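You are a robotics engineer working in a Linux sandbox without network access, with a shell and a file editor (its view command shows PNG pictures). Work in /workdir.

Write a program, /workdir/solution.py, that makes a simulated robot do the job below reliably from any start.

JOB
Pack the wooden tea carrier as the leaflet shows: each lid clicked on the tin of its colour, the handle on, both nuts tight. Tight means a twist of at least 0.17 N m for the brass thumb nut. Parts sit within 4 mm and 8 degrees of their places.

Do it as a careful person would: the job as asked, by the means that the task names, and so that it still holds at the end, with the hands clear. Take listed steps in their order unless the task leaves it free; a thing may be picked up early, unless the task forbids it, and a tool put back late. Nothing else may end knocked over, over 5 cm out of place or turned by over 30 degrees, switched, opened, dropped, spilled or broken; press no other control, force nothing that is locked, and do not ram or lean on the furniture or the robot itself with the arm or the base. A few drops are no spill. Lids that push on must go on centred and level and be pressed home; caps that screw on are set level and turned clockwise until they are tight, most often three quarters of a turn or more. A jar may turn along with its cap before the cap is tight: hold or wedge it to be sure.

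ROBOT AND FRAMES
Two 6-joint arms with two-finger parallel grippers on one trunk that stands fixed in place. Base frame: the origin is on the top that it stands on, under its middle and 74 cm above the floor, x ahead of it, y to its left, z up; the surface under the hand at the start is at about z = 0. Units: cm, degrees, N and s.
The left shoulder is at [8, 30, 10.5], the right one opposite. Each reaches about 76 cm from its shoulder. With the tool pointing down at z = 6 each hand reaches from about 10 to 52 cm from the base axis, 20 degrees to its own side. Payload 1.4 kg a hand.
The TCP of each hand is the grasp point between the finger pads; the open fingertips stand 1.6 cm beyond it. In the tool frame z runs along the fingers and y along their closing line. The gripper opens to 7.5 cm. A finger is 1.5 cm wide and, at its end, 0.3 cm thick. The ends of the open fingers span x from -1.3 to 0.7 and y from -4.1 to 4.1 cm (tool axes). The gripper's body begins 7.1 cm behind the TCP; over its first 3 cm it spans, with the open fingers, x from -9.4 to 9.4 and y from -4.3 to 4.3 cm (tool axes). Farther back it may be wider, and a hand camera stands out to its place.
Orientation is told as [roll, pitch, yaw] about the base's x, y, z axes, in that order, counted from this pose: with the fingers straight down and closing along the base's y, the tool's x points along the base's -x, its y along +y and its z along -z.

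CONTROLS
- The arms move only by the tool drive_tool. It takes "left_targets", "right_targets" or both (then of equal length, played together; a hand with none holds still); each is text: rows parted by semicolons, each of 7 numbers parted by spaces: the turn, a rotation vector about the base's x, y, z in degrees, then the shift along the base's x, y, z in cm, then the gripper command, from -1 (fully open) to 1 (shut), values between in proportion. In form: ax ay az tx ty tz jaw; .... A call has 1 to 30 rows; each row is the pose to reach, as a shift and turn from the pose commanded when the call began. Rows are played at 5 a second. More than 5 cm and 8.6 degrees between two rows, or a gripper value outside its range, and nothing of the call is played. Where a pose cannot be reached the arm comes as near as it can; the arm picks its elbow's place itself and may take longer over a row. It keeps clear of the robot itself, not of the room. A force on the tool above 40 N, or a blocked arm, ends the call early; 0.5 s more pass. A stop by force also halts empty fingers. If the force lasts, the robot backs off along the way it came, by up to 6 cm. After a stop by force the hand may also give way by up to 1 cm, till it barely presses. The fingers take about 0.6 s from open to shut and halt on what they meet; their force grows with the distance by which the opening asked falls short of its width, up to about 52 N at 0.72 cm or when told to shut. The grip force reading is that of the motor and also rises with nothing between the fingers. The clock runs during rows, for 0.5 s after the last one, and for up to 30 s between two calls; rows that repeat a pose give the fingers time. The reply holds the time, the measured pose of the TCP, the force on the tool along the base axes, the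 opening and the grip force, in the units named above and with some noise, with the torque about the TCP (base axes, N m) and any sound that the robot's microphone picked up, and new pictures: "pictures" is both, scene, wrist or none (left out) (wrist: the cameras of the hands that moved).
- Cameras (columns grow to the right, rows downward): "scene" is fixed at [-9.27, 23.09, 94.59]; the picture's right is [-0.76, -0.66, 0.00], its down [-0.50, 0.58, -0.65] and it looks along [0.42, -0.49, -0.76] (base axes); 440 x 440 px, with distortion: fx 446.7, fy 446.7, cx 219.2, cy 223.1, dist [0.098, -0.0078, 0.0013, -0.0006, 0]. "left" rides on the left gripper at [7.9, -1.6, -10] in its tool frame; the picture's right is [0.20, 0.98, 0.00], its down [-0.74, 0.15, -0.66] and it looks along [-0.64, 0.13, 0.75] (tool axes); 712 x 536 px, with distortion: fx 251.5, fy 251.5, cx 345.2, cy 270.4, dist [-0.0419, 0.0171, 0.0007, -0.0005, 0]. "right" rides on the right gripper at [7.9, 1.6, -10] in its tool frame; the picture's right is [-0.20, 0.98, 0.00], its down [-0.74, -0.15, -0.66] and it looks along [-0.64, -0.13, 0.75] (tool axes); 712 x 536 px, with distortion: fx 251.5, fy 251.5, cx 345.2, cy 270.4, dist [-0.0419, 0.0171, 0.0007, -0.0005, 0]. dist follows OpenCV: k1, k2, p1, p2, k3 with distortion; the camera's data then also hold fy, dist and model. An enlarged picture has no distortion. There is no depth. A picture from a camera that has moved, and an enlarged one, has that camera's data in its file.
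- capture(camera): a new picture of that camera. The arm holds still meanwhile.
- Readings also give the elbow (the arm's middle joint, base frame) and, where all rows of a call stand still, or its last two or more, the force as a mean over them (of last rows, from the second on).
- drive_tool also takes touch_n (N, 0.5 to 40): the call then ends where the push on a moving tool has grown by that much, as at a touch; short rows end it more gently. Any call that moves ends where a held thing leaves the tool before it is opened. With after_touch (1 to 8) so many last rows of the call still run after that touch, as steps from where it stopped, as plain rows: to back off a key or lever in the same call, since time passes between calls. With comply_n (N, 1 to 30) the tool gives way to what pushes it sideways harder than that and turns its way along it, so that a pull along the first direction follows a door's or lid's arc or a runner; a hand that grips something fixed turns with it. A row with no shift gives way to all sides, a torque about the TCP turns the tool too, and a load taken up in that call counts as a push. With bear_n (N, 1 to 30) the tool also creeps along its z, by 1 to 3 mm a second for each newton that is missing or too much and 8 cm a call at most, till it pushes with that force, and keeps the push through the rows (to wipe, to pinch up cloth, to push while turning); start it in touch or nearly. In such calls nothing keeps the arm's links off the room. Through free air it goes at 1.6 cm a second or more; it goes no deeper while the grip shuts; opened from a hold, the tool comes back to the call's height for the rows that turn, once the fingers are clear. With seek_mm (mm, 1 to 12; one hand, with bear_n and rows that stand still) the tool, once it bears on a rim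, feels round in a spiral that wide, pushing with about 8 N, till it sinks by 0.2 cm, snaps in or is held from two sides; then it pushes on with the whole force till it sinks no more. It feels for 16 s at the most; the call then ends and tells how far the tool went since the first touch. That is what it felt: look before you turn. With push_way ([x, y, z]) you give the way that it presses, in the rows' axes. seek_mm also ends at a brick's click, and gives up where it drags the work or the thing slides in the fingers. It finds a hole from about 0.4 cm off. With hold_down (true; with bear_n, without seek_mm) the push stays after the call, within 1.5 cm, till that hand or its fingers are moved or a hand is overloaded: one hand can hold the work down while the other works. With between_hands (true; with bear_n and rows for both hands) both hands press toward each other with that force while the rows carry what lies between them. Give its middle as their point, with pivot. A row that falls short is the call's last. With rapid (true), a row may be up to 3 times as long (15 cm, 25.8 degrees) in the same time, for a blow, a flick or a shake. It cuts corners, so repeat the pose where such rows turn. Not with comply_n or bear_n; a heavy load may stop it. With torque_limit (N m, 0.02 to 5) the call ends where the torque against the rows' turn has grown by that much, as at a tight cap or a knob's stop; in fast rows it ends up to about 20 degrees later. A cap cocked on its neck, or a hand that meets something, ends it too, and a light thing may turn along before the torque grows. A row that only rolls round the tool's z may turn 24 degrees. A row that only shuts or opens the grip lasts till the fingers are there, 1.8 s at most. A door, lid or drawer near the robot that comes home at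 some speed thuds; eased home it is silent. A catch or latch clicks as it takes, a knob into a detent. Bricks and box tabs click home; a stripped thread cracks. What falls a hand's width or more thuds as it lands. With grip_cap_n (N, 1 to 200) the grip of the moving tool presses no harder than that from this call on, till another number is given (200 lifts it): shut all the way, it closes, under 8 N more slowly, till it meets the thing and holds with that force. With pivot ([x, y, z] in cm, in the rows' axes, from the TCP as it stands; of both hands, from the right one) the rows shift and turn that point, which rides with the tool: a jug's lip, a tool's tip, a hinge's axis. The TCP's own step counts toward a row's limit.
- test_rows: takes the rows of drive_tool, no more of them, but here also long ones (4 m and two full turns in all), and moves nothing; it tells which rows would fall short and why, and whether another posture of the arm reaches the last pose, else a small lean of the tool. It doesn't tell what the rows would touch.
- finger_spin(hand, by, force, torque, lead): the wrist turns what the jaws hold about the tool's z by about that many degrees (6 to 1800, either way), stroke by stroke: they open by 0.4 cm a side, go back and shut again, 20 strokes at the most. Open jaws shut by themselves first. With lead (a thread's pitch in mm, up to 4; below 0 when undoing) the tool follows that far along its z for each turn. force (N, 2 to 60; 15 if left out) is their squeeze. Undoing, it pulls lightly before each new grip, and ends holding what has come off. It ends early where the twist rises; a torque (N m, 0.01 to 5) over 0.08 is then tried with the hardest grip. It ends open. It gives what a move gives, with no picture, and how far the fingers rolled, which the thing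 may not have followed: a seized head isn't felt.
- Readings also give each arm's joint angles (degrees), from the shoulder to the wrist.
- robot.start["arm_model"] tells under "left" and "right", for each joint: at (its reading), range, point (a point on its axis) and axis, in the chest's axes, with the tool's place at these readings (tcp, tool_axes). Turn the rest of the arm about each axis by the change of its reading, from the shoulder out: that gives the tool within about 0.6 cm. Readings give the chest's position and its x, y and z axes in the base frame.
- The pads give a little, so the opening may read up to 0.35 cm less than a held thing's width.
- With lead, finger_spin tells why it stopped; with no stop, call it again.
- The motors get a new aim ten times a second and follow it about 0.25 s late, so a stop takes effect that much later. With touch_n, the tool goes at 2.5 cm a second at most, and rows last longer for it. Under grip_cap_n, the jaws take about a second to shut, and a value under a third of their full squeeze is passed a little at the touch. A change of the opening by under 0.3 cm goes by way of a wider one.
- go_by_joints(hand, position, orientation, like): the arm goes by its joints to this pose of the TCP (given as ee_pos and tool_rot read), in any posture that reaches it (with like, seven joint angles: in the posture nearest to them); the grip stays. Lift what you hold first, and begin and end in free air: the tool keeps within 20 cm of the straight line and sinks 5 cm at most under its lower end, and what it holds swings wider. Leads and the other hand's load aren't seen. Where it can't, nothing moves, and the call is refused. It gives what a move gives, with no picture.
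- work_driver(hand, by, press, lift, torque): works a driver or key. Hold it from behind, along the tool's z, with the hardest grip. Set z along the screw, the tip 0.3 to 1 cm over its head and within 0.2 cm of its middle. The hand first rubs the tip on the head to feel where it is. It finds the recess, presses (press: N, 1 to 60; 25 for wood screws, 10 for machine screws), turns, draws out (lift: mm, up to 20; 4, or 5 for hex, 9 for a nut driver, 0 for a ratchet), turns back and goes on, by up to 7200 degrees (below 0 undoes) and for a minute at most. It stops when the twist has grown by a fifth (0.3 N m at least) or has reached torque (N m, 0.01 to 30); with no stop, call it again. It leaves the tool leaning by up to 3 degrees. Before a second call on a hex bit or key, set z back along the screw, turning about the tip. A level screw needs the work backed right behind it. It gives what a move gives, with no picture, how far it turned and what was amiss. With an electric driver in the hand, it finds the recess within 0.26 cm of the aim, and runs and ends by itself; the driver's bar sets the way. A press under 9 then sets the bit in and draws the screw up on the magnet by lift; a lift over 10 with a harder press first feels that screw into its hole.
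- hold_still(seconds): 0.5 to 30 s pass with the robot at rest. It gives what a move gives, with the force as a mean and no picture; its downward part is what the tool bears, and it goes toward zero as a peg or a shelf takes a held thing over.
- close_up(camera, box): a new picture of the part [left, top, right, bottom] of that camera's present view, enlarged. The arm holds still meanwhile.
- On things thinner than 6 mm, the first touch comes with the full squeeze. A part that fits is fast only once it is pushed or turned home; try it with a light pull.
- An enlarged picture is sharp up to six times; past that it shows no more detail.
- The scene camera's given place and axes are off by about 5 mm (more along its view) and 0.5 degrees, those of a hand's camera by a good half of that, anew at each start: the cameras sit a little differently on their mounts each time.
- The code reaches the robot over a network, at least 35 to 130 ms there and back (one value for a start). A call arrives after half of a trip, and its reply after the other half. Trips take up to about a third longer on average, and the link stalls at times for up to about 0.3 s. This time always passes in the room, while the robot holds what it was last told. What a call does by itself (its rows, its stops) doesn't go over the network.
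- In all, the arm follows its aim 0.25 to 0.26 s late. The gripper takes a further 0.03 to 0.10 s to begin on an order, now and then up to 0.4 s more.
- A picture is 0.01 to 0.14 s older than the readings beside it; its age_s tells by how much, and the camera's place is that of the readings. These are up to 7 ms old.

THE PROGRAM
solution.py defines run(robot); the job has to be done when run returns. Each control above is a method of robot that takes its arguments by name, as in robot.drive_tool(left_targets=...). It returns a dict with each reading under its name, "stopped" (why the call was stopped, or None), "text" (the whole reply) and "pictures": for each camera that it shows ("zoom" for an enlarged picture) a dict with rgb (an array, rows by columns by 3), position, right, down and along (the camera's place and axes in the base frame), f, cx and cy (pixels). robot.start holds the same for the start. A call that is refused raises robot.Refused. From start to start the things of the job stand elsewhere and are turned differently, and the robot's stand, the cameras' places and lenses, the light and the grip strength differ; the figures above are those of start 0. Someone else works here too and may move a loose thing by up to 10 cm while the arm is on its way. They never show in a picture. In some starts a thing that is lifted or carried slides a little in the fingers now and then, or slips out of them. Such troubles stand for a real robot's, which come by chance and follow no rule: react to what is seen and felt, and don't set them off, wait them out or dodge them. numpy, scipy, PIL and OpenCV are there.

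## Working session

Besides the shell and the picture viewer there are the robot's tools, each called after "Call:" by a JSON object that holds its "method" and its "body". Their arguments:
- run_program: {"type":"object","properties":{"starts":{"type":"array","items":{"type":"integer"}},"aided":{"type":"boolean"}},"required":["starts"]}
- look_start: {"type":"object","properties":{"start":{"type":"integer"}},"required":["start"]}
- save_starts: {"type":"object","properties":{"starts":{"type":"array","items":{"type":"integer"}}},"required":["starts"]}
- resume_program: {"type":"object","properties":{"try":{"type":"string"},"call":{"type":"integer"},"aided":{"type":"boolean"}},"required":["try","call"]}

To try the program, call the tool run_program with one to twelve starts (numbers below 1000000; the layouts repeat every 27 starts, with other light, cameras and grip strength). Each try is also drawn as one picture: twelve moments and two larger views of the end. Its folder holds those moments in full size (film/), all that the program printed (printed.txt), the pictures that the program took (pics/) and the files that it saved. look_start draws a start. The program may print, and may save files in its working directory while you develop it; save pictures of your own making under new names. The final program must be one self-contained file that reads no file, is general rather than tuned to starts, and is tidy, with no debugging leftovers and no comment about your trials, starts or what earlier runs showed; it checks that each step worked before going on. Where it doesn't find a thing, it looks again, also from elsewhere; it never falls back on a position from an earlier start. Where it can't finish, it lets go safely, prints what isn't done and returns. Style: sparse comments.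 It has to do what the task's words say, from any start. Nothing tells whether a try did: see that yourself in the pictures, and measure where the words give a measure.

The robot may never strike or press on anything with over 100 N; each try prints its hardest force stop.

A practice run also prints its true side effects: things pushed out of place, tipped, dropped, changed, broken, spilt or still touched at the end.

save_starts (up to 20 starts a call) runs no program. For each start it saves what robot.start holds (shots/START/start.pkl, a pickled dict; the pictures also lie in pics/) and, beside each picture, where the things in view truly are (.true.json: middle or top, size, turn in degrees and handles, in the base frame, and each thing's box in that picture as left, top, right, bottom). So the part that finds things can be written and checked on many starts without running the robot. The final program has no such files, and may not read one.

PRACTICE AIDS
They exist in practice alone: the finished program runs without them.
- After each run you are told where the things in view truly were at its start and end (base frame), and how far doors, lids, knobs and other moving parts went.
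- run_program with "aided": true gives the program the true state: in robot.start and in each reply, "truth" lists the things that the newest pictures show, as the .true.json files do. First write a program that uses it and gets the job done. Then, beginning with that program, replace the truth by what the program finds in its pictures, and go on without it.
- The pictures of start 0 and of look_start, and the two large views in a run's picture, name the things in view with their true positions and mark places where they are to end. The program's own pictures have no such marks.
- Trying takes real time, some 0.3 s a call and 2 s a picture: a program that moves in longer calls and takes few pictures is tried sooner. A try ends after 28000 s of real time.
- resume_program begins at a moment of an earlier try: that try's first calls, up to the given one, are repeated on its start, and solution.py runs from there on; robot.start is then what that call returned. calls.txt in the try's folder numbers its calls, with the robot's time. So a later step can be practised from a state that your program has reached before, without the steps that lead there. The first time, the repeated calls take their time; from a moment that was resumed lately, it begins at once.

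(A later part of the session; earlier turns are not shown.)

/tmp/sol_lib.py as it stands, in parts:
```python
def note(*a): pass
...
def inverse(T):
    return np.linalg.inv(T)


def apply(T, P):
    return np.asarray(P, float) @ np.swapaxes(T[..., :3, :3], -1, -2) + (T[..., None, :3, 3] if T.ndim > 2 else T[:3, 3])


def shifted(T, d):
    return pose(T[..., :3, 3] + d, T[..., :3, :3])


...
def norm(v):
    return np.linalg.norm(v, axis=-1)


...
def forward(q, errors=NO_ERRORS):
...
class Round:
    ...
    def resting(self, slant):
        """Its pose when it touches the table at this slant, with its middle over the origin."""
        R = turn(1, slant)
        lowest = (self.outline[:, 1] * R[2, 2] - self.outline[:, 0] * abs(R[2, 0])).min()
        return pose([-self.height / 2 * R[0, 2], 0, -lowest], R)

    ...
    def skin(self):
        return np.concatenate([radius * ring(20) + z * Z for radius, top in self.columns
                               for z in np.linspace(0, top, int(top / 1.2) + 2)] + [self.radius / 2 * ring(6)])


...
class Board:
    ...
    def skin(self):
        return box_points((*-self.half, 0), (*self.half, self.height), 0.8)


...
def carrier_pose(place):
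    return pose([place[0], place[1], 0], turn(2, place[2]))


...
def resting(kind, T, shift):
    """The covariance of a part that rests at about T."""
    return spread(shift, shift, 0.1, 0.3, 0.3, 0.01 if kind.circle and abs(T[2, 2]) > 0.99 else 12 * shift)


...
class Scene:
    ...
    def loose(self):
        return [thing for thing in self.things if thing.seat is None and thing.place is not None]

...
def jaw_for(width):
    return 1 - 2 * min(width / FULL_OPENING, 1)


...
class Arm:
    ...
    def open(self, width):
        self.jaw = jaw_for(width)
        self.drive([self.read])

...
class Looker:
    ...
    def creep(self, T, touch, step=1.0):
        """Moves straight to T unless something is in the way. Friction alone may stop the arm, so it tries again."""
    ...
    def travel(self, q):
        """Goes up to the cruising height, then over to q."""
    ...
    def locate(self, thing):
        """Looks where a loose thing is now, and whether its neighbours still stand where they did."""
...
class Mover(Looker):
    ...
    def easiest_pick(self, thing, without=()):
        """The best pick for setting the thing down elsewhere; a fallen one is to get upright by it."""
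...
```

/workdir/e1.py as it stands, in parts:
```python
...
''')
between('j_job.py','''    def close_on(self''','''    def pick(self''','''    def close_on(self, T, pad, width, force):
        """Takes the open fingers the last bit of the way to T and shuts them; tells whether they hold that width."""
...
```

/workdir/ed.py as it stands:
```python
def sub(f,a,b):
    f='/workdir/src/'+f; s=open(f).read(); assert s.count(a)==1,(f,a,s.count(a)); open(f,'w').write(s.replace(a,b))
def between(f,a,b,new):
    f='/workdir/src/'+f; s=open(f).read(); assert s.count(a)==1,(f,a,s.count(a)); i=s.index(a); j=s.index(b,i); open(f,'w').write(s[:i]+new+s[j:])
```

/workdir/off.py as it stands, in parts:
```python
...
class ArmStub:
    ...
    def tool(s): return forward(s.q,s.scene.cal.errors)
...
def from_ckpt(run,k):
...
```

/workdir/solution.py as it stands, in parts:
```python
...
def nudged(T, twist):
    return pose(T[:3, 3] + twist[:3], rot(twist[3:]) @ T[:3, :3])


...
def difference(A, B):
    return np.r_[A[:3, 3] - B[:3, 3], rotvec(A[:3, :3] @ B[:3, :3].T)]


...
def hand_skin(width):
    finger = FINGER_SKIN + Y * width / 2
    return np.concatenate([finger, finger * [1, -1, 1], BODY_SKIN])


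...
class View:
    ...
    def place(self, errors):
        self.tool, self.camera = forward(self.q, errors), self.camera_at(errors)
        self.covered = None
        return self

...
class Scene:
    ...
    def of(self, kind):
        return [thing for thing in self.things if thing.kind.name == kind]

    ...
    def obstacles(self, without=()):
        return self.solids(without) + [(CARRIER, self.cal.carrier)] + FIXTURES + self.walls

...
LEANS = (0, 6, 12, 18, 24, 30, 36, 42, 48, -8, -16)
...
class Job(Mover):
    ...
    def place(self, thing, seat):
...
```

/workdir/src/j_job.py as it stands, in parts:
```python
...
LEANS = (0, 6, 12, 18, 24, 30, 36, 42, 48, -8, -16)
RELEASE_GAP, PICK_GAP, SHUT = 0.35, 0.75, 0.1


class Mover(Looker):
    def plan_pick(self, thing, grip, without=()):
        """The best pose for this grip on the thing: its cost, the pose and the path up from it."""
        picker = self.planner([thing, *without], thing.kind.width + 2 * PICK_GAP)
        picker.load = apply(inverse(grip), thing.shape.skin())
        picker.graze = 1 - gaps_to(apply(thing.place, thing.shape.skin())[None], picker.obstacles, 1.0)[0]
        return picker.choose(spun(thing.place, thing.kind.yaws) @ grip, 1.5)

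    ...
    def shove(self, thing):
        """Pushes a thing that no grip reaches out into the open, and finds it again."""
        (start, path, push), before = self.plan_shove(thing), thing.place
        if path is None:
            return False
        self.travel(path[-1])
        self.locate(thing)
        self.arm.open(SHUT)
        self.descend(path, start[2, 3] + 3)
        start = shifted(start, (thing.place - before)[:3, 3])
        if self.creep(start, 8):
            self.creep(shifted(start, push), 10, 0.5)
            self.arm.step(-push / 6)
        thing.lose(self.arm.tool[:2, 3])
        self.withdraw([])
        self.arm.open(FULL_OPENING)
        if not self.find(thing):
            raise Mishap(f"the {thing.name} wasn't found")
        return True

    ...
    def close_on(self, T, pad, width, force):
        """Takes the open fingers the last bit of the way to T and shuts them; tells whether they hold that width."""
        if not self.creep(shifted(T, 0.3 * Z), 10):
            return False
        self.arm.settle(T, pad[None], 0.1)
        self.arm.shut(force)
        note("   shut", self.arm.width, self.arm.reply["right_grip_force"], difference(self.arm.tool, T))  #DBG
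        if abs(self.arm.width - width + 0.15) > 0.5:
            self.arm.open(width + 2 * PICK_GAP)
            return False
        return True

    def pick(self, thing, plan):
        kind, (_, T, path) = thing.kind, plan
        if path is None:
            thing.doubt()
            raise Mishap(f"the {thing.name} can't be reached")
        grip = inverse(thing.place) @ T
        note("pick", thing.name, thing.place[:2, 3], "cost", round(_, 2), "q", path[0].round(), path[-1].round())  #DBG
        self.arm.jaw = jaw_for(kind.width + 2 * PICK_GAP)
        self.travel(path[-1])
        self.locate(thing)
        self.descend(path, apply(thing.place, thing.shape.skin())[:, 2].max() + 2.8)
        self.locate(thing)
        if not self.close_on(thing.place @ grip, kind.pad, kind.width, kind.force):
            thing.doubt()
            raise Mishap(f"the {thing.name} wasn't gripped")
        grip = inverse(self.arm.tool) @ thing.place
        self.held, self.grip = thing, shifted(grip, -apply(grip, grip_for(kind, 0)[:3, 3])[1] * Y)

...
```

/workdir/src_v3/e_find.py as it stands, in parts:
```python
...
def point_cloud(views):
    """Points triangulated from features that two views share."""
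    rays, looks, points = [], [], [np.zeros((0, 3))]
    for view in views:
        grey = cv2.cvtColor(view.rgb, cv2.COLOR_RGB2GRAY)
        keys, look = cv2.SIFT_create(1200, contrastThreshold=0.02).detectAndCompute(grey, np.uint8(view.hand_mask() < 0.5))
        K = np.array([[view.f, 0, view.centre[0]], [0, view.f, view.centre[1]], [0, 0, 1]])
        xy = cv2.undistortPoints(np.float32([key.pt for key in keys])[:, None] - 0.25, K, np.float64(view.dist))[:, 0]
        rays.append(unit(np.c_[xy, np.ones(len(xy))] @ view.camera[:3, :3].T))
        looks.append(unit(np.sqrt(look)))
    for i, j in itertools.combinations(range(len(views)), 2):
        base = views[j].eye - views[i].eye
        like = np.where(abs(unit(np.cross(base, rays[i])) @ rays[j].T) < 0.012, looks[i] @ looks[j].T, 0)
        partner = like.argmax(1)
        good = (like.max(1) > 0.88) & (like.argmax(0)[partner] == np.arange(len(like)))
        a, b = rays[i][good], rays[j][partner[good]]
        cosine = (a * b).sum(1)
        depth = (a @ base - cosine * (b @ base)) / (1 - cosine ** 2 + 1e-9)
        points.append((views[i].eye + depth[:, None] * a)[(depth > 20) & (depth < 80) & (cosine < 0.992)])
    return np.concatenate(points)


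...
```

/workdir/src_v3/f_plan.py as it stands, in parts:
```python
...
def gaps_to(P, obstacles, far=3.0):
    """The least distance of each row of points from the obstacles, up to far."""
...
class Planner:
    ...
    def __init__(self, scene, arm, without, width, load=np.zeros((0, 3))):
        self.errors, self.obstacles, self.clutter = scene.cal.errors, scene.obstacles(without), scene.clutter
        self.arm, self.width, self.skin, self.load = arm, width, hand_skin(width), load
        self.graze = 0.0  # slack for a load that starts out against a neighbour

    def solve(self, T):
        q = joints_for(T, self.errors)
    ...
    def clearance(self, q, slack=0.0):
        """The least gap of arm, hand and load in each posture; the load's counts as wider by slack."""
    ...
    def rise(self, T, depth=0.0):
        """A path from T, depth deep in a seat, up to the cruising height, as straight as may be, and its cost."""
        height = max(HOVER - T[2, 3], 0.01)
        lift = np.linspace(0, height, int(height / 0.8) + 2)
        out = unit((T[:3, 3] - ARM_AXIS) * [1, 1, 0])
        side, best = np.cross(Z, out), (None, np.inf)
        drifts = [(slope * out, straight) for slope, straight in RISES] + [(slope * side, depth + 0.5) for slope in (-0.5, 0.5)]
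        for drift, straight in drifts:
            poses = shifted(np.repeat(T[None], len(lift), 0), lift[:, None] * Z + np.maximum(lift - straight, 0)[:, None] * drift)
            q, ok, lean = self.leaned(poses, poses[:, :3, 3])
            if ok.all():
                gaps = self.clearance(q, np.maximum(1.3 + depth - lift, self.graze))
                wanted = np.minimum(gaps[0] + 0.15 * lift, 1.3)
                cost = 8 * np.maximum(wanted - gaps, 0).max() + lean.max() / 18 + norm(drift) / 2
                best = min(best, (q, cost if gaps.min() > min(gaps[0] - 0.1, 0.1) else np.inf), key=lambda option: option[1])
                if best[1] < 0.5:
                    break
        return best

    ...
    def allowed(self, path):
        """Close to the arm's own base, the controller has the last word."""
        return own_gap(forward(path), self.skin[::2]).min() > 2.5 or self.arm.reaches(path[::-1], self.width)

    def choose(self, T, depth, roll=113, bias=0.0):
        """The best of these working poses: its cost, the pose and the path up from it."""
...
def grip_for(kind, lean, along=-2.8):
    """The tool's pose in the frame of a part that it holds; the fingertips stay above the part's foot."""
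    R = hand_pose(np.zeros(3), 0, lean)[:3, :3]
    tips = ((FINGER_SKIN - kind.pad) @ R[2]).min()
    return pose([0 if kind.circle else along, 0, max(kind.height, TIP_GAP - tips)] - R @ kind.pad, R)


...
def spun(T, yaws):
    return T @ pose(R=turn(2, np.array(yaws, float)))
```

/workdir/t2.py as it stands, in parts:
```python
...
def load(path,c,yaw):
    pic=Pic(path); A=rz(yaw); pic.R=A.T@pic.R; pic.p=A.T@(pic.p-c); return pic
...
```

```bash
cd /workdir && cp final_v1.py solution.py; for r in 039_start284 039_start287; do echo == $r; grep -E "^pick|locate|CLOSE|shut|MISHAP|TOUCH|settle" runs/$r/notes.txt | awk '/^pick/{p=1} p' | grep -vE "^      settle" | cut -c1-170 | tail -22; done; grep -A22 "^pick glass \[ *5[12]" runs/039_start284/notes.txt | tail -24 | cut -c1-170
```

```text
== 039_start284
   shut 2.4 18.0 [-0.04  0.03 -0.03  0.05 -0.18 -0.18]
pick glass [ 38.96 -21.91] cost 0.17 q [14. 25. 85. 67. 90.  3.] [14. 24. 64. 86. 90.  3.]
   locate #24 glass 0.62 [ 0.14  0.13  0.    0.    0.   -0.  ] vote 0
   locate #24 glass 0.67 [ 0.23  0.12  0.    0.    0.   -0.  ] vote 0
   locate #25 glass 0.75 [-0.09 -0.13  0.    0.    0.    0.  ] vote 0
   locate #25 glass 0.76 [-0.1  -0.13  0.    0.    0.    0.  ] vote 0
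CLOSE from [ 38.9  -21.99  10.94] gap [ 0.09  0.04 -3.94 -0.01 -0.02 -0.01] y [-0.26  0.97  0.  ]
   shut 4.47 19.7 [ 0.02  0.03  0.05  0.02 -0.07 -0.09]
pick glass [ 48.81 -34.77] cost 0.68 q [ -2.  46.  52.  80.  90. -43.] [ -2.  38.  43.  85.  90. -43.]
   locate #30 glass 0.77 [ 0.12 -0.1   0.    0.    0.    0.  ] vote 0
   locate #30 glass 0.77 [ 0.12 -0.1   0.    0.    0.    0.  ] vote 0
   locate #31 glass 0.73 [-0.1  0.1  0.   0.   0.   0. ] vote 0
CLOSE from [ 49.79 -34.96  10.98] gap [-1.03  0.11 -3.98  0.3   4.18 -0.03] y [-0.71  0.71  0.  ]
   shut 4.41 18.2 [ 0.02  0.02  0.02  0.05 -0.04 -0.01]
pick glass [ 50.27 -10.22] cost 0.95 q [ 16.  49.  48.  79.  82. 103.] [ 16.  38.  45.  87.  82. 102.]
   locate #36 glass 0.9 [-0.06 -0.11  0.    0.    0.   -0.  ] vote 0
   locate #37 glass 0.91 [-0.08  0.13  0.    0.    0.   -0.  ] vote 0
   locate #37 glass 0.9 [-0.09  0.13  0.    0.    0.   -0.  ] vote 0
CLOSE from [ 49.76 -10.3   10.97] gap [ 0.35  0.19 -3.95 -0.44  1.53  0.24] y [0.99 0.13 0.  ]
   >> call 137 drive_tool t 202.7 [50.94, -9.93, 9.73] [3.6, 1.3, 2.2] | stopped in row 4 (right hand): TOUCH
   >> call 138 drive_tool t 204.1 [51.94, -9.5, 9.39] [7.3, 1.6, 1.5] | stopped in row 3 (right hand): TOUCH
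   shut 4.47 18.9 [ 0.   -0.03  0.08 -0.15  0.02  0.1 ]
== 039_start287
pick handle [ 29.28 -10.9 ] cost 0.5 q [ 40.   9. 118.  47.  93.  37.] [39.  6. 88. 81. 93. 37.]
   locate #16 handle 0.96 [-0.04  0.01  0.    0.    0.    0.17] vote 0
   locate #17 handle 0.98 [-0.    0.02  0.    0.    0.   -0.1 ] vote 0
CLOSE from [ 26.08 -10.92   4.1 ] gap [ 0.25 -0.16 -2.22 -0.04  0.14 -0.09] y [-0.07  1.    0.  ]
   shut 2.31 40.0 [-0.03 -0.12  0.    0.03  0.27 -0.11]
   >> call 46 drive_tool t 88.8 [7.64, -55.54, 2.35] [0.8, -1.2, 0.9] | stopped in row 7 (right hand): TOUCH
   >> call 47 drive_tool t 89.9 [7.63, -55.54, 2.35] [-1.1, -1.3, 1.1] | stopped in row 3 (right hand): TOUCH
pick infuser [ 55.69 -40.48] cost 1.27 q [-19.  52.  47.  78.  82. 110.] [-20.  31.  58.  87.  82. 109.]
   locate #20 infuser 0.92 [-0.02  0.05  0.    0.    0.    0.  ] vote 0
   locate #21 infuser 0.81 [-0.    0.05  0.    0.    0.   -0.  ] vote 0
CLOSE from [ 52.91 -39.82  11.3 ] gap [ 2.81 -0.49 -6.19 -0.21 -0.13  0.03] y [ 0.79 -0.61  0.  ]
   shut 2.39 17.9 [ 0.01 -0.08  0.05 -0.04 -0.17  0.01]
pick glass [ 31.04 -52.12] cost 0.17 q [-41.  24.  87.  68.  90.  -2.] [-41.  22.  68.  87.  90.  -2.]
   locate #26 glass 0.67 [ 0.06 -0.13  0.    0.    0.   -0.  ] vote 0
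   locate #27 glass 0.09 [-0.19 -0.13  0.    0.    0.   -0.  ] vote 0
   locate #27 glass 0.13 [-0.57 -0.08  0.    0.    0.   -0.  ] vote 0
   locate #27 glass 0.16 [-0.74 -0.04  0.    0.    0.    0.  ] vote 0
   locate #28 glass 0.11 [-0.48 -0.05  0.    0.    0.   -0.  ] vote 0
   locate #28 glass 0.15 [-0.64 -0.03  0.    0.    0.   -0.  ] vote 0
   locate #28 glass 0.13 [-0.67 -0.03  0.    0.    0.   -0.  ] vote 0
MISHAP the glass isn't where it was
```

```bash
cd /workdir && cat > t51.py <<'E'
import pickle, numpy as np, glob, sys
np.set_printoptions(precision=2,suppress=True,linewidth=200)
L=pickle.load(open('runs/039_start284/log.pkl','rb'))
for e in L[134:144]:
    if e['name']!='drive_tool': continue
    rows=np.array([r.split() for r in e['kw']['right_targets'].split(';')],float)
    print(e['call'],e['time_s'],e['right_ee_pos'],e['right_tool_rot'],e['right_force'],e['right_joint angles'],len(rows),rows[-1,:6],{k:v for k,v in e['kw'].items() if k!='right_targets'})
    if e.get('stopped'): print('     ',[l for l in e['text'].split('\n') if not l.startswith(('left','right','time','chest'))])
tot=st=0; rowsout=[]
for run in sorted(glob.glob('runs/029*')+glob.glob('runs/03[01]*')):
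    L=pickle.load(open(run+'/log.pkl','rb'))
    for i,e in enumerate(L):
        if e['name']=='drive_tool' and e['kw'].get('touch_n')==10 and L[i-1]['name']=='capture':
            tot+=1; j=i; seq=[]
            while 'touch_n' in L[j]['kw']: seq.append(L[j]); j+=1
            k=j
            while 'grip_cap_n' not in L[k]['kw'] and k<j+9 and k<len(L)-1: k+=1
            end=np.array(L[k]['right_ee_pos'])
            if len(seq)>1:
                st+=1
                rowsout.append((run[5:],i,round(float(np.hypot(end[0]-14,end[1]+30)),0),end[2],[ (round(float(np.linalg.norm((np.array(s['right_ee_pos'])-end)[:2])),2),round(s['right_ee_pos'][2]-end[2],1)) for s in [L[i-2]]+seq if 'right_ee_pos' in s]))
print(tot,st)
for r in rowsout: print(*r)
E
python3 t51.py 2>&1 | sed 's/np.float64//g' | cut -c1-260
```

```text
135 200.8 [51.18, -9.99, 11.58] [3.4, 9.3, -86.3] [-0.1, -0.4, -0.4] [16.2, 47.1, 0.0, 42.6, 84.9, 81.7, 103.2] 8 [-1.53  6.09 -0.41  1.15  0.63 -6.04] {}
137 202.7 [50.94, -9.93, 9.73] [1.3, 9.2, -86.6] [3.6, 1.3, 2.2] [16.2, 47.9, 0.0, 45.3, 83.5, 81.3, 103.2] 7 [-0.44  1.53  0.26  0.33  0.23 -3.69] {'touch_n': 10}
      ["stopped in row 4 (right hand): the force on the tool changed by as much as was asked; the commanded pose now lies on the row's line, as far along as the tool got"]
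138 204.1 [51.94, -9.5, 9.39] [3.6, 10.3, -86.4] [7.3, 1.6, 1.5] [16.2, 47.8, 0.0, 46.6, 79.7, 80.8, 103.4] 4 [-0.21 -0.53  0.22  0.57  0.17 -1.84] {'touch_n': 10}
      ["stopped in row 3 (right hand): the force on the tool changed by as much as was asked; the commanded pose now lies on the row's line, as far along as the tool got"]
139 205.6 [51.29, -9.78, 7.96] [1.2, 8.8, -86.4] [-3.8, -1.3, -0.9] [16.4, 48.7, 0.0, 47.7, 80.4, 81.6, 103.1] 4 [-1.45  1.66  0.4  -0.43 -0.26 -1.5 ] {'touch_n': 10}
140 206.3 [51.56, -9.79, 7.55] [1.1, 8.8, -86.5] [-5.1, -0.6, -2.0] [16.2, 49.6, 0.0, 47.1, 80.2, 81.6, 103.1] 1 [-0.   -0.   -0.    0.21  0.02 -0.39] {}
141 207.1 [51.42, -9.76, 7.41] [1.8, 8.8, -86.2] [8.2, 1.4, 0.7] [16.4, 48.3, 0.0, 49.8, 78.2, 81.8, 102.9] 1 [ 0.2  -0.71  0.1  -0.05  0.03  0.04] {}
142 207.8 [51.55, -9.75, 7.81] [2.1, 8.9, -86.1] [-3.9, -1.4, -1.5] [16.3, 48.4, 0.0, 48.8, 78.8, 81.8, 102.9] 1 [-0.   -0.   -0.    0.09  0.    0.18] {}
143 208.6 [51.46, -9.81, 7.33] [1.8, 8.8, -86.2] [3.8, 1.2, 0.1] [16.3, 48.3, 0.0, 49.9, 78.1, 81.8, 102.9] 1 [ 0.    0.    0.   -0.04 -0.01 -0.22] {}
390 3
029_start104 58 40.0 5.38 [(0.76, (6.5)), (0.7, (2.0)), (0.13, (0.6))]
029_start104 207 43.0 7.7 [(0.32, (4.0)), (0.49, (2.0)), (0.32, (0.2))]
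029_start105 455 50.0 2.52 [(0.16, (2.2)), (0.15, (-0.1)), (0.12, (0.2))]
```

```bash
cd /workdir && python3 - <<'E'
from ed import sub
sub("f_plan.py", """        self.graze = 0.0  # slack for a load that starts out against a neighbour
""", """        self.graze = 0.0  # slack for a load that starts out against a neighbour
        self.between = []  # what the open fingers have to pass on both sides
""")
sub("f_plan.py", """            if ok.all():
                gaps = self.clearance(q, np.maximum(1.3 + depth - lift, self.graze))""",
"""            if ok.all() and gaps_to(apply(forward(q, self.errors), self.skin), self.between).min() > 0.5:
                gaps = self.clearance(q, np.maximum(1.3 + depth - lift, self.graze))""")
sub("j_job.py", """        picker.load = apply(inverse(grip), thing.shape.skin())
        picker.graze""", """        picker.load, picker.between = apply(inverse(grip), thing.shape.skin()), [(thing.shape, thing.place)]
        picker.graze""")
sub("j_job.py", """RELEASE_GAP, PICK_GAP, SHUT = 0.35, 0.75, 0.1
""", """RELEASE_GAP, PICK_GAP, SHUT = 0.35, 0.75, 0.1
FIRM_TOUCH = 16  # N, more than the joints' friction
""")
sub("j_job.py", "if not self.creep(shifted(T, 0.3 * Z), 10):", "if not self.creep(shifted(T, 0.3 * Z), FIRM_TOUCH):")
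sub("j_job.py", """    def pick(self, thing, plan):
""", """    def opening_for(self, thing, path):
        \"\"\"The fingers open wider than they must if they then stay as far from all else as from the thing.\"\"\"
        for gap in (1.4, 1.1):
            planner = self.planner([thing], thing.kind.width + 2 * gap)
            planner.obstacles += planner.clutter
            if planner.clearance(path).min() > gap and planner.allowed(path):
                return planner.width
        return thing.kind.width + 2 * PICK_GAP

    def pick(self, thing, plan):
""")
sub("j_job.py", """        grip = inverse(thing.place) @ T
        note("pick\"""", """        grip, poses = inverse(thing.place) @ T, forward(path, self.scene.cal.errors)
        bend = inverse(thing.place) @ poses[norm(poses[:, :2, 3] - poses[0, :2, 3]) < 0.1][-1]
        note("pick\"""")
sub("j_job.py", """        self.arm.jaw = jaw_for(kind.width + 2 * PICK_GAP)
        self.travel(path[-1])""", """        self.arm.jaw = jaw_for(self.opening_for(thing, path))
        self.travel(path[-1])""")
sub("j_job.py", """        self.locate(thing)
        if not self.close_on(thing.place @ grip""", """        self.locate(thing)
        if (thing.place @ bend)[2, 3] < self.arm.tool[2, 3] - 0.5:
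            self.creep(thing.place @ bend, FIRM_TOUCH)
        if not self.close_on(thing.place @ grip""")
E
cat > t52.py <<'E'
# old against new pick plans on recorded scenes
from off import *
import sys, collections, sol_lib
old=sol_lib.Mover.plan_pick
def plan_old(self, thing, grip, without=()):
    picker = self.planner([thing, *without], thing.kind.width + 2 * PICK_GAP)
    picker.load = apply(inverse(grip), thing.shape.skin())
    picker.graze = 1 - gaps_to(apply(thing.place, thing.shape.skin())[None], picker.obstacles, 1.0)[0]
    return picker.choose(spun(thing.place, thing.kind.yaws) @ grip, 1.5)
cnt=collections.Counter()
for run in sys.argv[1:]:
    try: job=from_ckpt(run,0)
    except Exception as e: print(run,e); continue
    out=[]
    for thing in job.scene.loose():
        L=(0,12,24) if thing.kind.leans else (0,)
        n=min(((job.plan_pick(thing,grip_for(thing.kind,l)),l) for l in L),key=lambda p:p[0][0]+p[1]/12)
        o=min(((plan_old(job,thing,grip_for(thing.kind,l)),l) for l in L),key=lambda p:p[0][0]+p[1]/12)
        if abs(n[0][0]-o[0][0])>0.05: out.append(f"{thing.name} {o[0][0]:.2f}/{o[1]} -> {n[0][0]:.2f}/{n[1]}")
        if n[0][2] is not None: cnt[thing.kind.name, round((job.opening_for(thing,n[0][2])-thing.kind.width)/2,2)]+=1
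        else: cnt[thing.kind.name,'none']+=1
    print(run[5:],out,flush=True)
print(sorted(cnt.items(),key=str))
E
time python3 t52.py runs/039* runs/031* runs/029* runs/030* runs/028* 2>&1 | grep -v Warn | cut -c1-700
```

```text
039_start284 []
039_start287 []
031_start111 []
031_start114 []
031_start120 []
031_start121 []
031_start127 []
031_start133 []
029_start102 []
029_start103 []
029_start104 []
029_start105 []
029_start106 []
029_start107 []
030_start100 []
030_start12 []
030_start33 []
030_start58 []
030_start66 []
030_start96 []
028_start100 []
028_start101 []
028_start96 []
028_start97 []
028_start98 []
028_start99 []
[(('glass', 'none'), 12), (('glass', np.float64(0.75)), 1), (('glass', np.float64(1.4)), 143), (('handle', np.float64(0.75)), 8), (('handle', np.float64(1.1)), 1), (('handle', np.float64(1.4)), 17), (('infuser', 'none'), 4), (('infuser', np.float64(0.75)), 3), (('infuser', np.float64(1.1)), 4), (('infuser', np.float64(1.4)), 15), (('lid', 'none'), 17), (('lid', np.float64(0.75)), 28), (('lid', np.float64(1.1)), 12), (('lid', np.float64(1.4)), 47), (('nut', 'none'), 17), (('nut', np.float64(0.75)), 15), (('nut', np.float64(1.1)), 4), (('nut', np.float64(1.4)), 16), (('tin', 'none'), 2), (('tin', np.float64(0.75)), 1), (('tin', np.float64(1.1)), 5), (('tin', np.float64(1.4)), 96)]
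real	2m34.840s
user	2m34.657s
sys	0m0.167s
```

```bash
cd /workdir; cmp solution.py final_v1.py && echo "solution.py is final_v1"; grep -n "between\|FIRM_TOUCH\|opening_for\|bend" src/*.py | cut -c1-170; cat > t53.py <<'E'
from off import *
job=from_ckpt('runs/039_start287',0); sc=job.scene; thing=sc.of('infuser')[0]; err=sc.cal.errors
for l in LEANS:
    c,T,path=job.plan_pick(thing,grip_for(thing.kind,l))
    if path is None: print(l,'none'); continue
    P=forward(path,err); w=job.opening_for(thing,path); skin=hand_skin(w); ob=[(thing.shape,thing.place)]
    bend=P[norm(P[:,:2,3]-P[0,:2,3])<0.1][-1]
    h=apply(thing.place,thing.shape.skin())[:,2].max()+2.8; start=P[P[:,2,3]>=min(h,P[-1,2,3])][0]
    def ln(a,b): g=difference(b,a); return np.array([nudged(a,g*s) for s in np.linspace(0,1,15)])
    legs=np.r_[ln(start,bend),ln(bend,T)] if bend[2,3]<start[2,3]-.5 else ln(start,T)
    print(l,round(c,2),'w',round(w,2),'off',difference(T,start)[:3],'bend z',round(bend[2,3],1),'straight gap',gaps_to(apply(ln(start,T),hand_skin(thing.kind.width+1.5)),ob).min().round(2),'new gap',gaps_to(apply(legs,skin),ob).min().round(2),'others',gaps_to(apply(legs,skin),sc.obstacles([thing])).min().round(2))
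job=from_ckpt('runs/039_start284',3); sc=job.scene
g=min((t for t in sc.of('glass') if t.place is not None and t.seat is None),key=lambda t:norm(t.place[:2,3]-[50.3,-10.2]))
for l in (0,6,12):
    c,T,path=job.plan_pick(g,grip_for(g.kind,l)); print(g.place[:2,3],l,round(c,2),job.opening_for(g,path))
E
python3 t53.py
```

```text
solution.py is final_v1
src/a_kin.py:140:    bend = np.arccos(np.clip((u * u + v * v - UPPER ** 2 - fore ** 2) / (2 * UPPER * fore), -1, 1))
src/a_kin.py:141:    q2 = np.degrees(np.arctan2(u, v) - np.arctan2(fore * np.sin(bend), UPPER + fore * np.cos(bend)))
src/a_kin.py:142:    q3 = np.degrees(bend + np.arctan2(FORE[2], FORE[0]))
src/f_plan.py:50:        self.between = []  # what the open fingers have to pass on both sides
src/f_plan.py:87:            if ok.all() and gaps_to(apply(forward(q, self.errors), self.skin), self.between).min() > 0.5:
src/f_plan.py:97:        """A path between two raised postures that stays above all low things, and its clearance."""
src/j_job.py:7:FIRM_TOUCH = 16  # N, more than the joints' friction
src/j_job.py:14:        picker.load, picker.between = apply(inverse(grip), thing.shape.skin()), [(thing.shape, thing.place)]
src/j_job.py:120:        if not self.creep(shifted(T, 0.3 * Z), FIRM_TOUCH):
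src/j_job.py:130:    def opening_for(self, thing, path):
src/j_job.py:145:        bend = inverse(thing.place) @ poses[norm(poses[:, :2, 3] - poses[0, :2, 3]) < 0.1][-1]
src/j_job.py:147:        self.arm.jaw = jaw_for(self.opening_for(thing, path))
src/j_job.py:152:        if (thing.place @ bend)[2, 3] < self.arm.tool[2, 3] - 0.5:
src/j_job.py:153:            self.creep(thing.place @ bend, FIRM_TOUCH)
0 none
6 none
12 none
18 1.48 w 4.02 off [ 1.212 -0.256 -6.096] bend z 8.1 straight gap 0.67 new gap 0.75 others 0.75
24 0.94 w 4.02 off [ 1.214 -0.258 -6.102] bend z 8.1 straight gap 0.38 new gap 0.74 others 1.06
30 0.78 w 5.32 off [ 1.215 -0.258 -6.107] bend z 8.1 straight gap 0.3 new gap 1.37 others 1.73
36 0.61 w 5.32 off [ 0.    -0.    -6.111] bend z 16.5 straight gap 0.75 new gap 1.4 others 1.66
42 0.55 w 4.02 off [ 0.    -0.    -6.116] bend z 16.5 straight gap 0.75 new gap 0.75 others 1.07
48 0.87 w 4.02 off [-0.   -0.   -6.12] bend z 16.5 straight gap 0.76 new gap 0.76 others 0.81
-8 1.29 w 5.32 off [ 1.203 -0.252 -6.073] bend z 8.2 straight gap 0.39 new gap 1.39 others 1.95
-16 1.24 w 4.02 off [ 0.    -0.    -6.065] bend z 16.5 straight gap 0.75 new gap 0.75 others 1.07
[ 50.269 -10.224] 0 2.0 6.2Traceback (most recent call last):
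  File "/workdir/t53.py", line 15, in <module>
    c,T,path=job.plan_pick(g,grip_for(g.kind,l)); print(g.place[:2,3],l,round(c,2),job.opening_for(g,path))
                                                                                   ~~~~~~~~~~~~~~~^^^^^^^^
  File "/tmp/sol_lib.py", line 1781, in opening_for
    if planner.clearance(path).min() > gap and planner.allowed(path):
       ~~~~~~~~~~~~~~~~~^^^^^^
  File "/tmp/sol_lib.py", line 1048, in clearance
    tool = forward(q, self.errors)
  File "/tmp/sol_lib.py", line 113, in forward
    upper = np.sin(np.radians(q[..., 1]))
                              ~^^^^^^^^
IndexError: too many indices for array: array is 0-dimensional, but 1 were indexed
```

```bash
cd /workdir && cat > t54.py <<'E'
from off import *
import sol_lib
new=sol_lib.Mover.plan_pick
def old(self, thing, grip, without=()):
    picker = self.planner([thing, *without], thing.kind.width + 2 * PICK_GAP)
    picker.load = apply(inverse(grip), thing.shape.skin())
    picker.graze = 1 - gaps_to(apply(thing.place, thing.shape.skin())[None], picker.obstacles, 1.0)[0]
    return picker.choose(spun(thing.place, thing.kind.yaws) @ grip, 1.5)
rng=np.random.default_rng(1); n=d=0
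for run in ('runs/039_start287','runs/031_start121','runs/029_start104'):
    job=from_ckpt(run,0)
    for thing in job.scene.loose():
        if not thing.kind.circle: continue
        keep=thing.place
        for slant in (thing.shape.lying,180):
            thing.place=carrier_pose([*keep[:2,3],rng.uniform(0,360)])@thing.shape.resting(slant)
            c=[]
            for f in (old,new):
                sol_lib.Mover.plan_pick=f; p=job.easiest_pick(thing); c.append(p[0])
            if p[2] is not None: job.opening_for(thing,p[2])
            n+=1
            if not (c[0]==c[1] or abs(c[0]-c[1])<0.05): d+=1; print(run[5:],thing.name,round(slant),np.round(c,2),flush=True)
        thing.place=keep
print(n,d)
E
time timeout 550 python3 t54.py 2>&1 | tail -20
```

```text
039_start287 green lid 90 [0.01 0.23]
031_start121 glass 86 [3.19  inf]
031_start121 infuser 90 [7.4  1.97]
029_start104 red lid 90 [0.44  inf]
029_start104 green lid 90 [0.44 0.26]
029_start104 blue lid 90 [0.18 0.43]
029_start104 yellow lid 90 [0.43 5.6 ]
102 7
real	6m48.225s
user	6m46.812s
sys	0m1.492s
```

```bash
cd /workdir && cat > t55.py <<'E'
from off import *
import sol_lib
new=sol_lib.Mover.plan_pick
def old(self, thing, grip, without=()):
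    picker = self.planner([thing, *without], thing.kind.width + 2 * PICK_GAP)
    picker.load = apply(inverse(grip), thing.shape.skin())
    picker.graze = 1 - gaps_to(apply(thing.place, thing.shape.skin())[None], picker.obstacles, 1.0)[0]
    return picker.choose(spun(thing.place, thing.kind.yaws) @ grip, 1.5)
rng=np.random.default_rng(1)
want={('039_start287','green lid',90),('031_start121','glass',86),('031_start121','infuser',90),('029_start104','red lid',90),('029_start104','yellow lid',90)}
for run in ('runs/039_start287','runs/031_start121','runs/029_start104'):
    job=from_ckpt(run,0); err=job.scene.cal.errors
    for thing in job.scene.loose():
        if not thing.kind.circle: continue
        keep=thing.place
        for slant in (thing.shape.lying,180):
            thing.place=carrier_pose([*keep[:2,3],rng.uniform(0,360)])@thing.shape.resting(slant)
            if (run[5:],thing.name,round(slant)) in want:
                sol_lib.Mover.plan_pick=old; c,T,path=job.easiest_pick(thing)
                if path is None: continue
                P=forward(path,err); g=gaps_to(apply(P,hand_skin(thing.kind.width+1.5)),[(thing.shape,thing.place)])
                if g.min()<=0.5:
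                    print(run[5:],thing.name,thing.place[:2,3].round(),round(c,2),'gaps',g[:9].round(2),'off',norm(P[:9,:2,3]-T[:2,3]).round(1),'turn',np.array([norm(difference(p,T)[3:]) for p in P[:9]]).round(),flush=True)
        thing.place=keep
E
time timeout 500 python3 t55.py 2>&1 | tail -20 | cut -c1-330
```

```text
039_start287 green lid [ 23. -56.] 0.01 gaps [0.75 0.37 0.1  0.03 0.18 0.51 0.98 1.53 2.14] off [0. 0. 0. 0. 0. 0. 0. 0. 0.] turn [0. 0. 0. 0. 0. 0. 0. 0. 0.]
031_start121 glass [ 59. -22.] 3.19 gaps [0.75 0.55 0.34 0.21 0.35 0.93 1.6  2.33 3.  ] off [0.  0.  0.  0.  0.1 0.4 0.7 1.  1.3] turn [0. 0. 0. 0. 0. 0. 0. 0. 0.]
031_start121 infuser [ 58. -50.] 7.4 gaps [0.75 0.56 0.45 0.63 1.04 1.63 2.34 3.   3.  ] off [0.  0.  0.  0.1 0.5 0.9 1.3 1.7 2.1] turn [0. 0. 0. 0. 0. 0. 0. 0. 0.]
029_start104 red lid [ 54. -64.] 0.44 gaps [0.75 0.37 0.09 0.01 0.17 0.76 1.43 2.14 2.89] off [0.  0.  0.  0.  0.  0.3 0.6 0.9 1.2] turn [0. 0. 0. 0. 0. 0. 0. 0. 0.]
029_start104 yellow lid [ 56. -54.] 0.43 gaps [0.75 0.37 0.11 0.06 0.23 0.78 1.42 2.11 2.83] off [0.  0.  0.  0.  0.  0.3 0.6 0.9 1.2] turn [0. 0. 0. 0. 0. 0. 0. 0. 0.]
real	0m17.305s
user	0m17.114s
sys	0m0.170s
```

```bash
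cd /workdir && python3 - <<'E'
from ed import sub
sub("f_plan.py", """            if ok.all() and gaps_to(apply(forward(q, self.errors), self.skin), self.between).min() > 0.5:
""", """            if ok.all() and (passing := gaps_to(apply(forward(q, self.errors), self.skin), self.between).min()) > 0:
""")
sub("f_plan.py", """                cost = 8 * np.maximum(wanted - gaps, 0).max() + lean.max() / 18 + norm(drift) / 2
""", """                cost = 8 * max((wanted - gaps).max(), 0.6 - passing, 0) + lean.max() / 18 + norm(drift) / 2
""")
E
sed -i 's/sol_lib.Mover.plan_pick=old; c,T,path=job.easiest_pick(thing)/c,T,path=job.easiest_pick(thing); print(thing.name,round(c,2), path is not None and job.opening_for(thing,path))/' t55.py; timeout 300 python3 t55.py 2>&1 | cut -c1-150; python3 t53.py 2>&1 | head -11 | cut -c1-150; rm -rf src_v4; cp -r src src_v4; python3 build.py final && cp solution.py final_v2.py && diff final_v1.py final_v2.py; awk 'length>135' solution.py | wc -l
```

```text
green lid 0.77 8.0
glass 0.78 7.5
glass 1.54 6.9
glass 0.65 7.5
glass 2.23 6.2
glass 0.87 6.9
glass 7.3 6.2
031_start121 glass [ 59. -22.] 7.3 gaps [0.75 0.55 0.34 0.2  0.34 0.9  1.57 2.3  3.  ] off [0.  0.  0.  0.  0.1 0.4 0.7 1.  1.3] turn [0. 0. 0. 0. 0. 
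infuser 7.4 4.02
031_start121 infuser [ 58. -50.] 7.4 gaps [0.75 0.56 0.45 0.63 1.04 1.63 2.34 3.   3.  ] off [0.  0.  0.  0.1 0.5 0.9 1.3 1.7 2.1] turn [0. 0. 0. 0. 0
red lid 3.37 8.0
029_start104 red lid [ 54. -64.] 3.37 gaps [0.75 0.46 0.27 0.28 0.5  1.11 1.79 2.51 3.  ] off [0.  0.  0.  0.  0.  0.3 0.6 0.9 1.2] turn [0. 0. 0. 0. 
yellow lid 2.06 7.4
029_start104 yellow lid [ 56. -54.] 2.06 gaps [0.75 0.55 0.46 0.54 0.76 1.36 2.03 2.75 3.  ] off [0.  0.  0.  0.  0.  0.3 0.6 0.9 1.2] turn [0. 0. 0. 
0 none
6 none
12 none
18 1.48 w 4.02 off [ 1.212 -0.256 -6.096] bend z 8.1 straight gap 0.67 new gap 0.75 others 0.75
24 0.94 w 4.02 off [ 1.214 -0.258 -6.102] bend z 8.1 straight gap 0.38 new gap 0.74 others 1.06
30 0.78 w 5.32 off [ 1.215 -0.258 -6.107] bend z 8.1 straight gap 0.3 new gap 1.37 others 1.73
36 0.61 w 5.32 off [ 0.    -0.    -6.111] bend z 16.5 straight gap 0.75 new gap 1.4 others 1.66
42 0.55 w 4.02 off [ 0.    -0.    -6.116] bend z 16.5 straight gap 0.75 new gap 0.75 others 1.07
48 0.87 w 4.02 off [-0.   -0.   -6.12] bend z 16.5 straight gap 0.76 new gap 0.76 others 0.81
-8 1.29 w 5.32 off [ 1.203 -0.252 -6.073] bend z 8.2 straight gap 0.39 new gap 1.39 others 1.95
-16 1.24 w 4.02 off [ 0.    -0.    -6.065] bend z 16.5 straight gap 0.75 new gap 0.75 others 1.07
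unused: [] []
1033a1034
>         self.between = []  # what the open fingers have to pass on both sides
1070c1071
<             if ok.all():
---
>             if ok.all() and (passing := gaps_to(apply(forward(q, self.errors), self.skin), self.between).min()) > 0:
1073c1074
<                 cost = 8 * np.maximum(wanted - gaps, 0).max() + lean.max() / 18 + norm(drift) / 2
---
>                 cost = 8 * max((wanted - gaps).max(), 0.6 - passing, 0) + lean.max() / 18 + norm(drift) / 2
1632a1634
> FIRM_TOUCH = 16  # N, more than the joints' friction
1639c1641
<         picker.load = apply(inverse(grip), thing.shape.skin())
---
>         picker.load, picker.between = apply(inverse(grip), thing.shape.skin()), [(thing.shape, thing.place)]
1742c1744
<         if not self.creep(shifted(T, 0.3 * Z), 10):
---
>         if not self.creep(shifted(T, 0.3 * Z), FIRM_TOUCH):
1750a1753,1761
>     def opening_for(self, thing, path):
>         """The fingers open wider than they must if they then stay as far from all else as from the thing."""
>         for gap in (1.4, 1.1):
>             planner = self.planner([thing], thing.kind.width + 2 * gap)
>             planner.obstacles += planner.clutter
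>             if planner.clearance(path).min() > gap and planner.allowed(path):
>                 return planner.width
>         return thing.kind.width + 2 * PICK_GAP
> 
1756,1757c1767,1769
<         grip = inverse(thing.place) @ T
<         self.arm.jaw = jaw_for(kind.width + 2 * PICK_GAP)
---
>         grip, poses = inverse(thing.place) @ T, forward(path, self.scene.cal.errors)
>         bend = inverse(thing.place) @ poses[norm(poses[:, :2, 3] - poses[0, :2, 3]) < 0.1][-1]
>         self.arm.jaw = jaw_for(self.opening_for(thing, path))
1761a1774,1775
>         if (thing.place @ bend)[2, 3] < self.arm.tool[2, 3] - 0.5:
>             self.creep(thing.place @ bend, FIRM_TOUCH)
0
```

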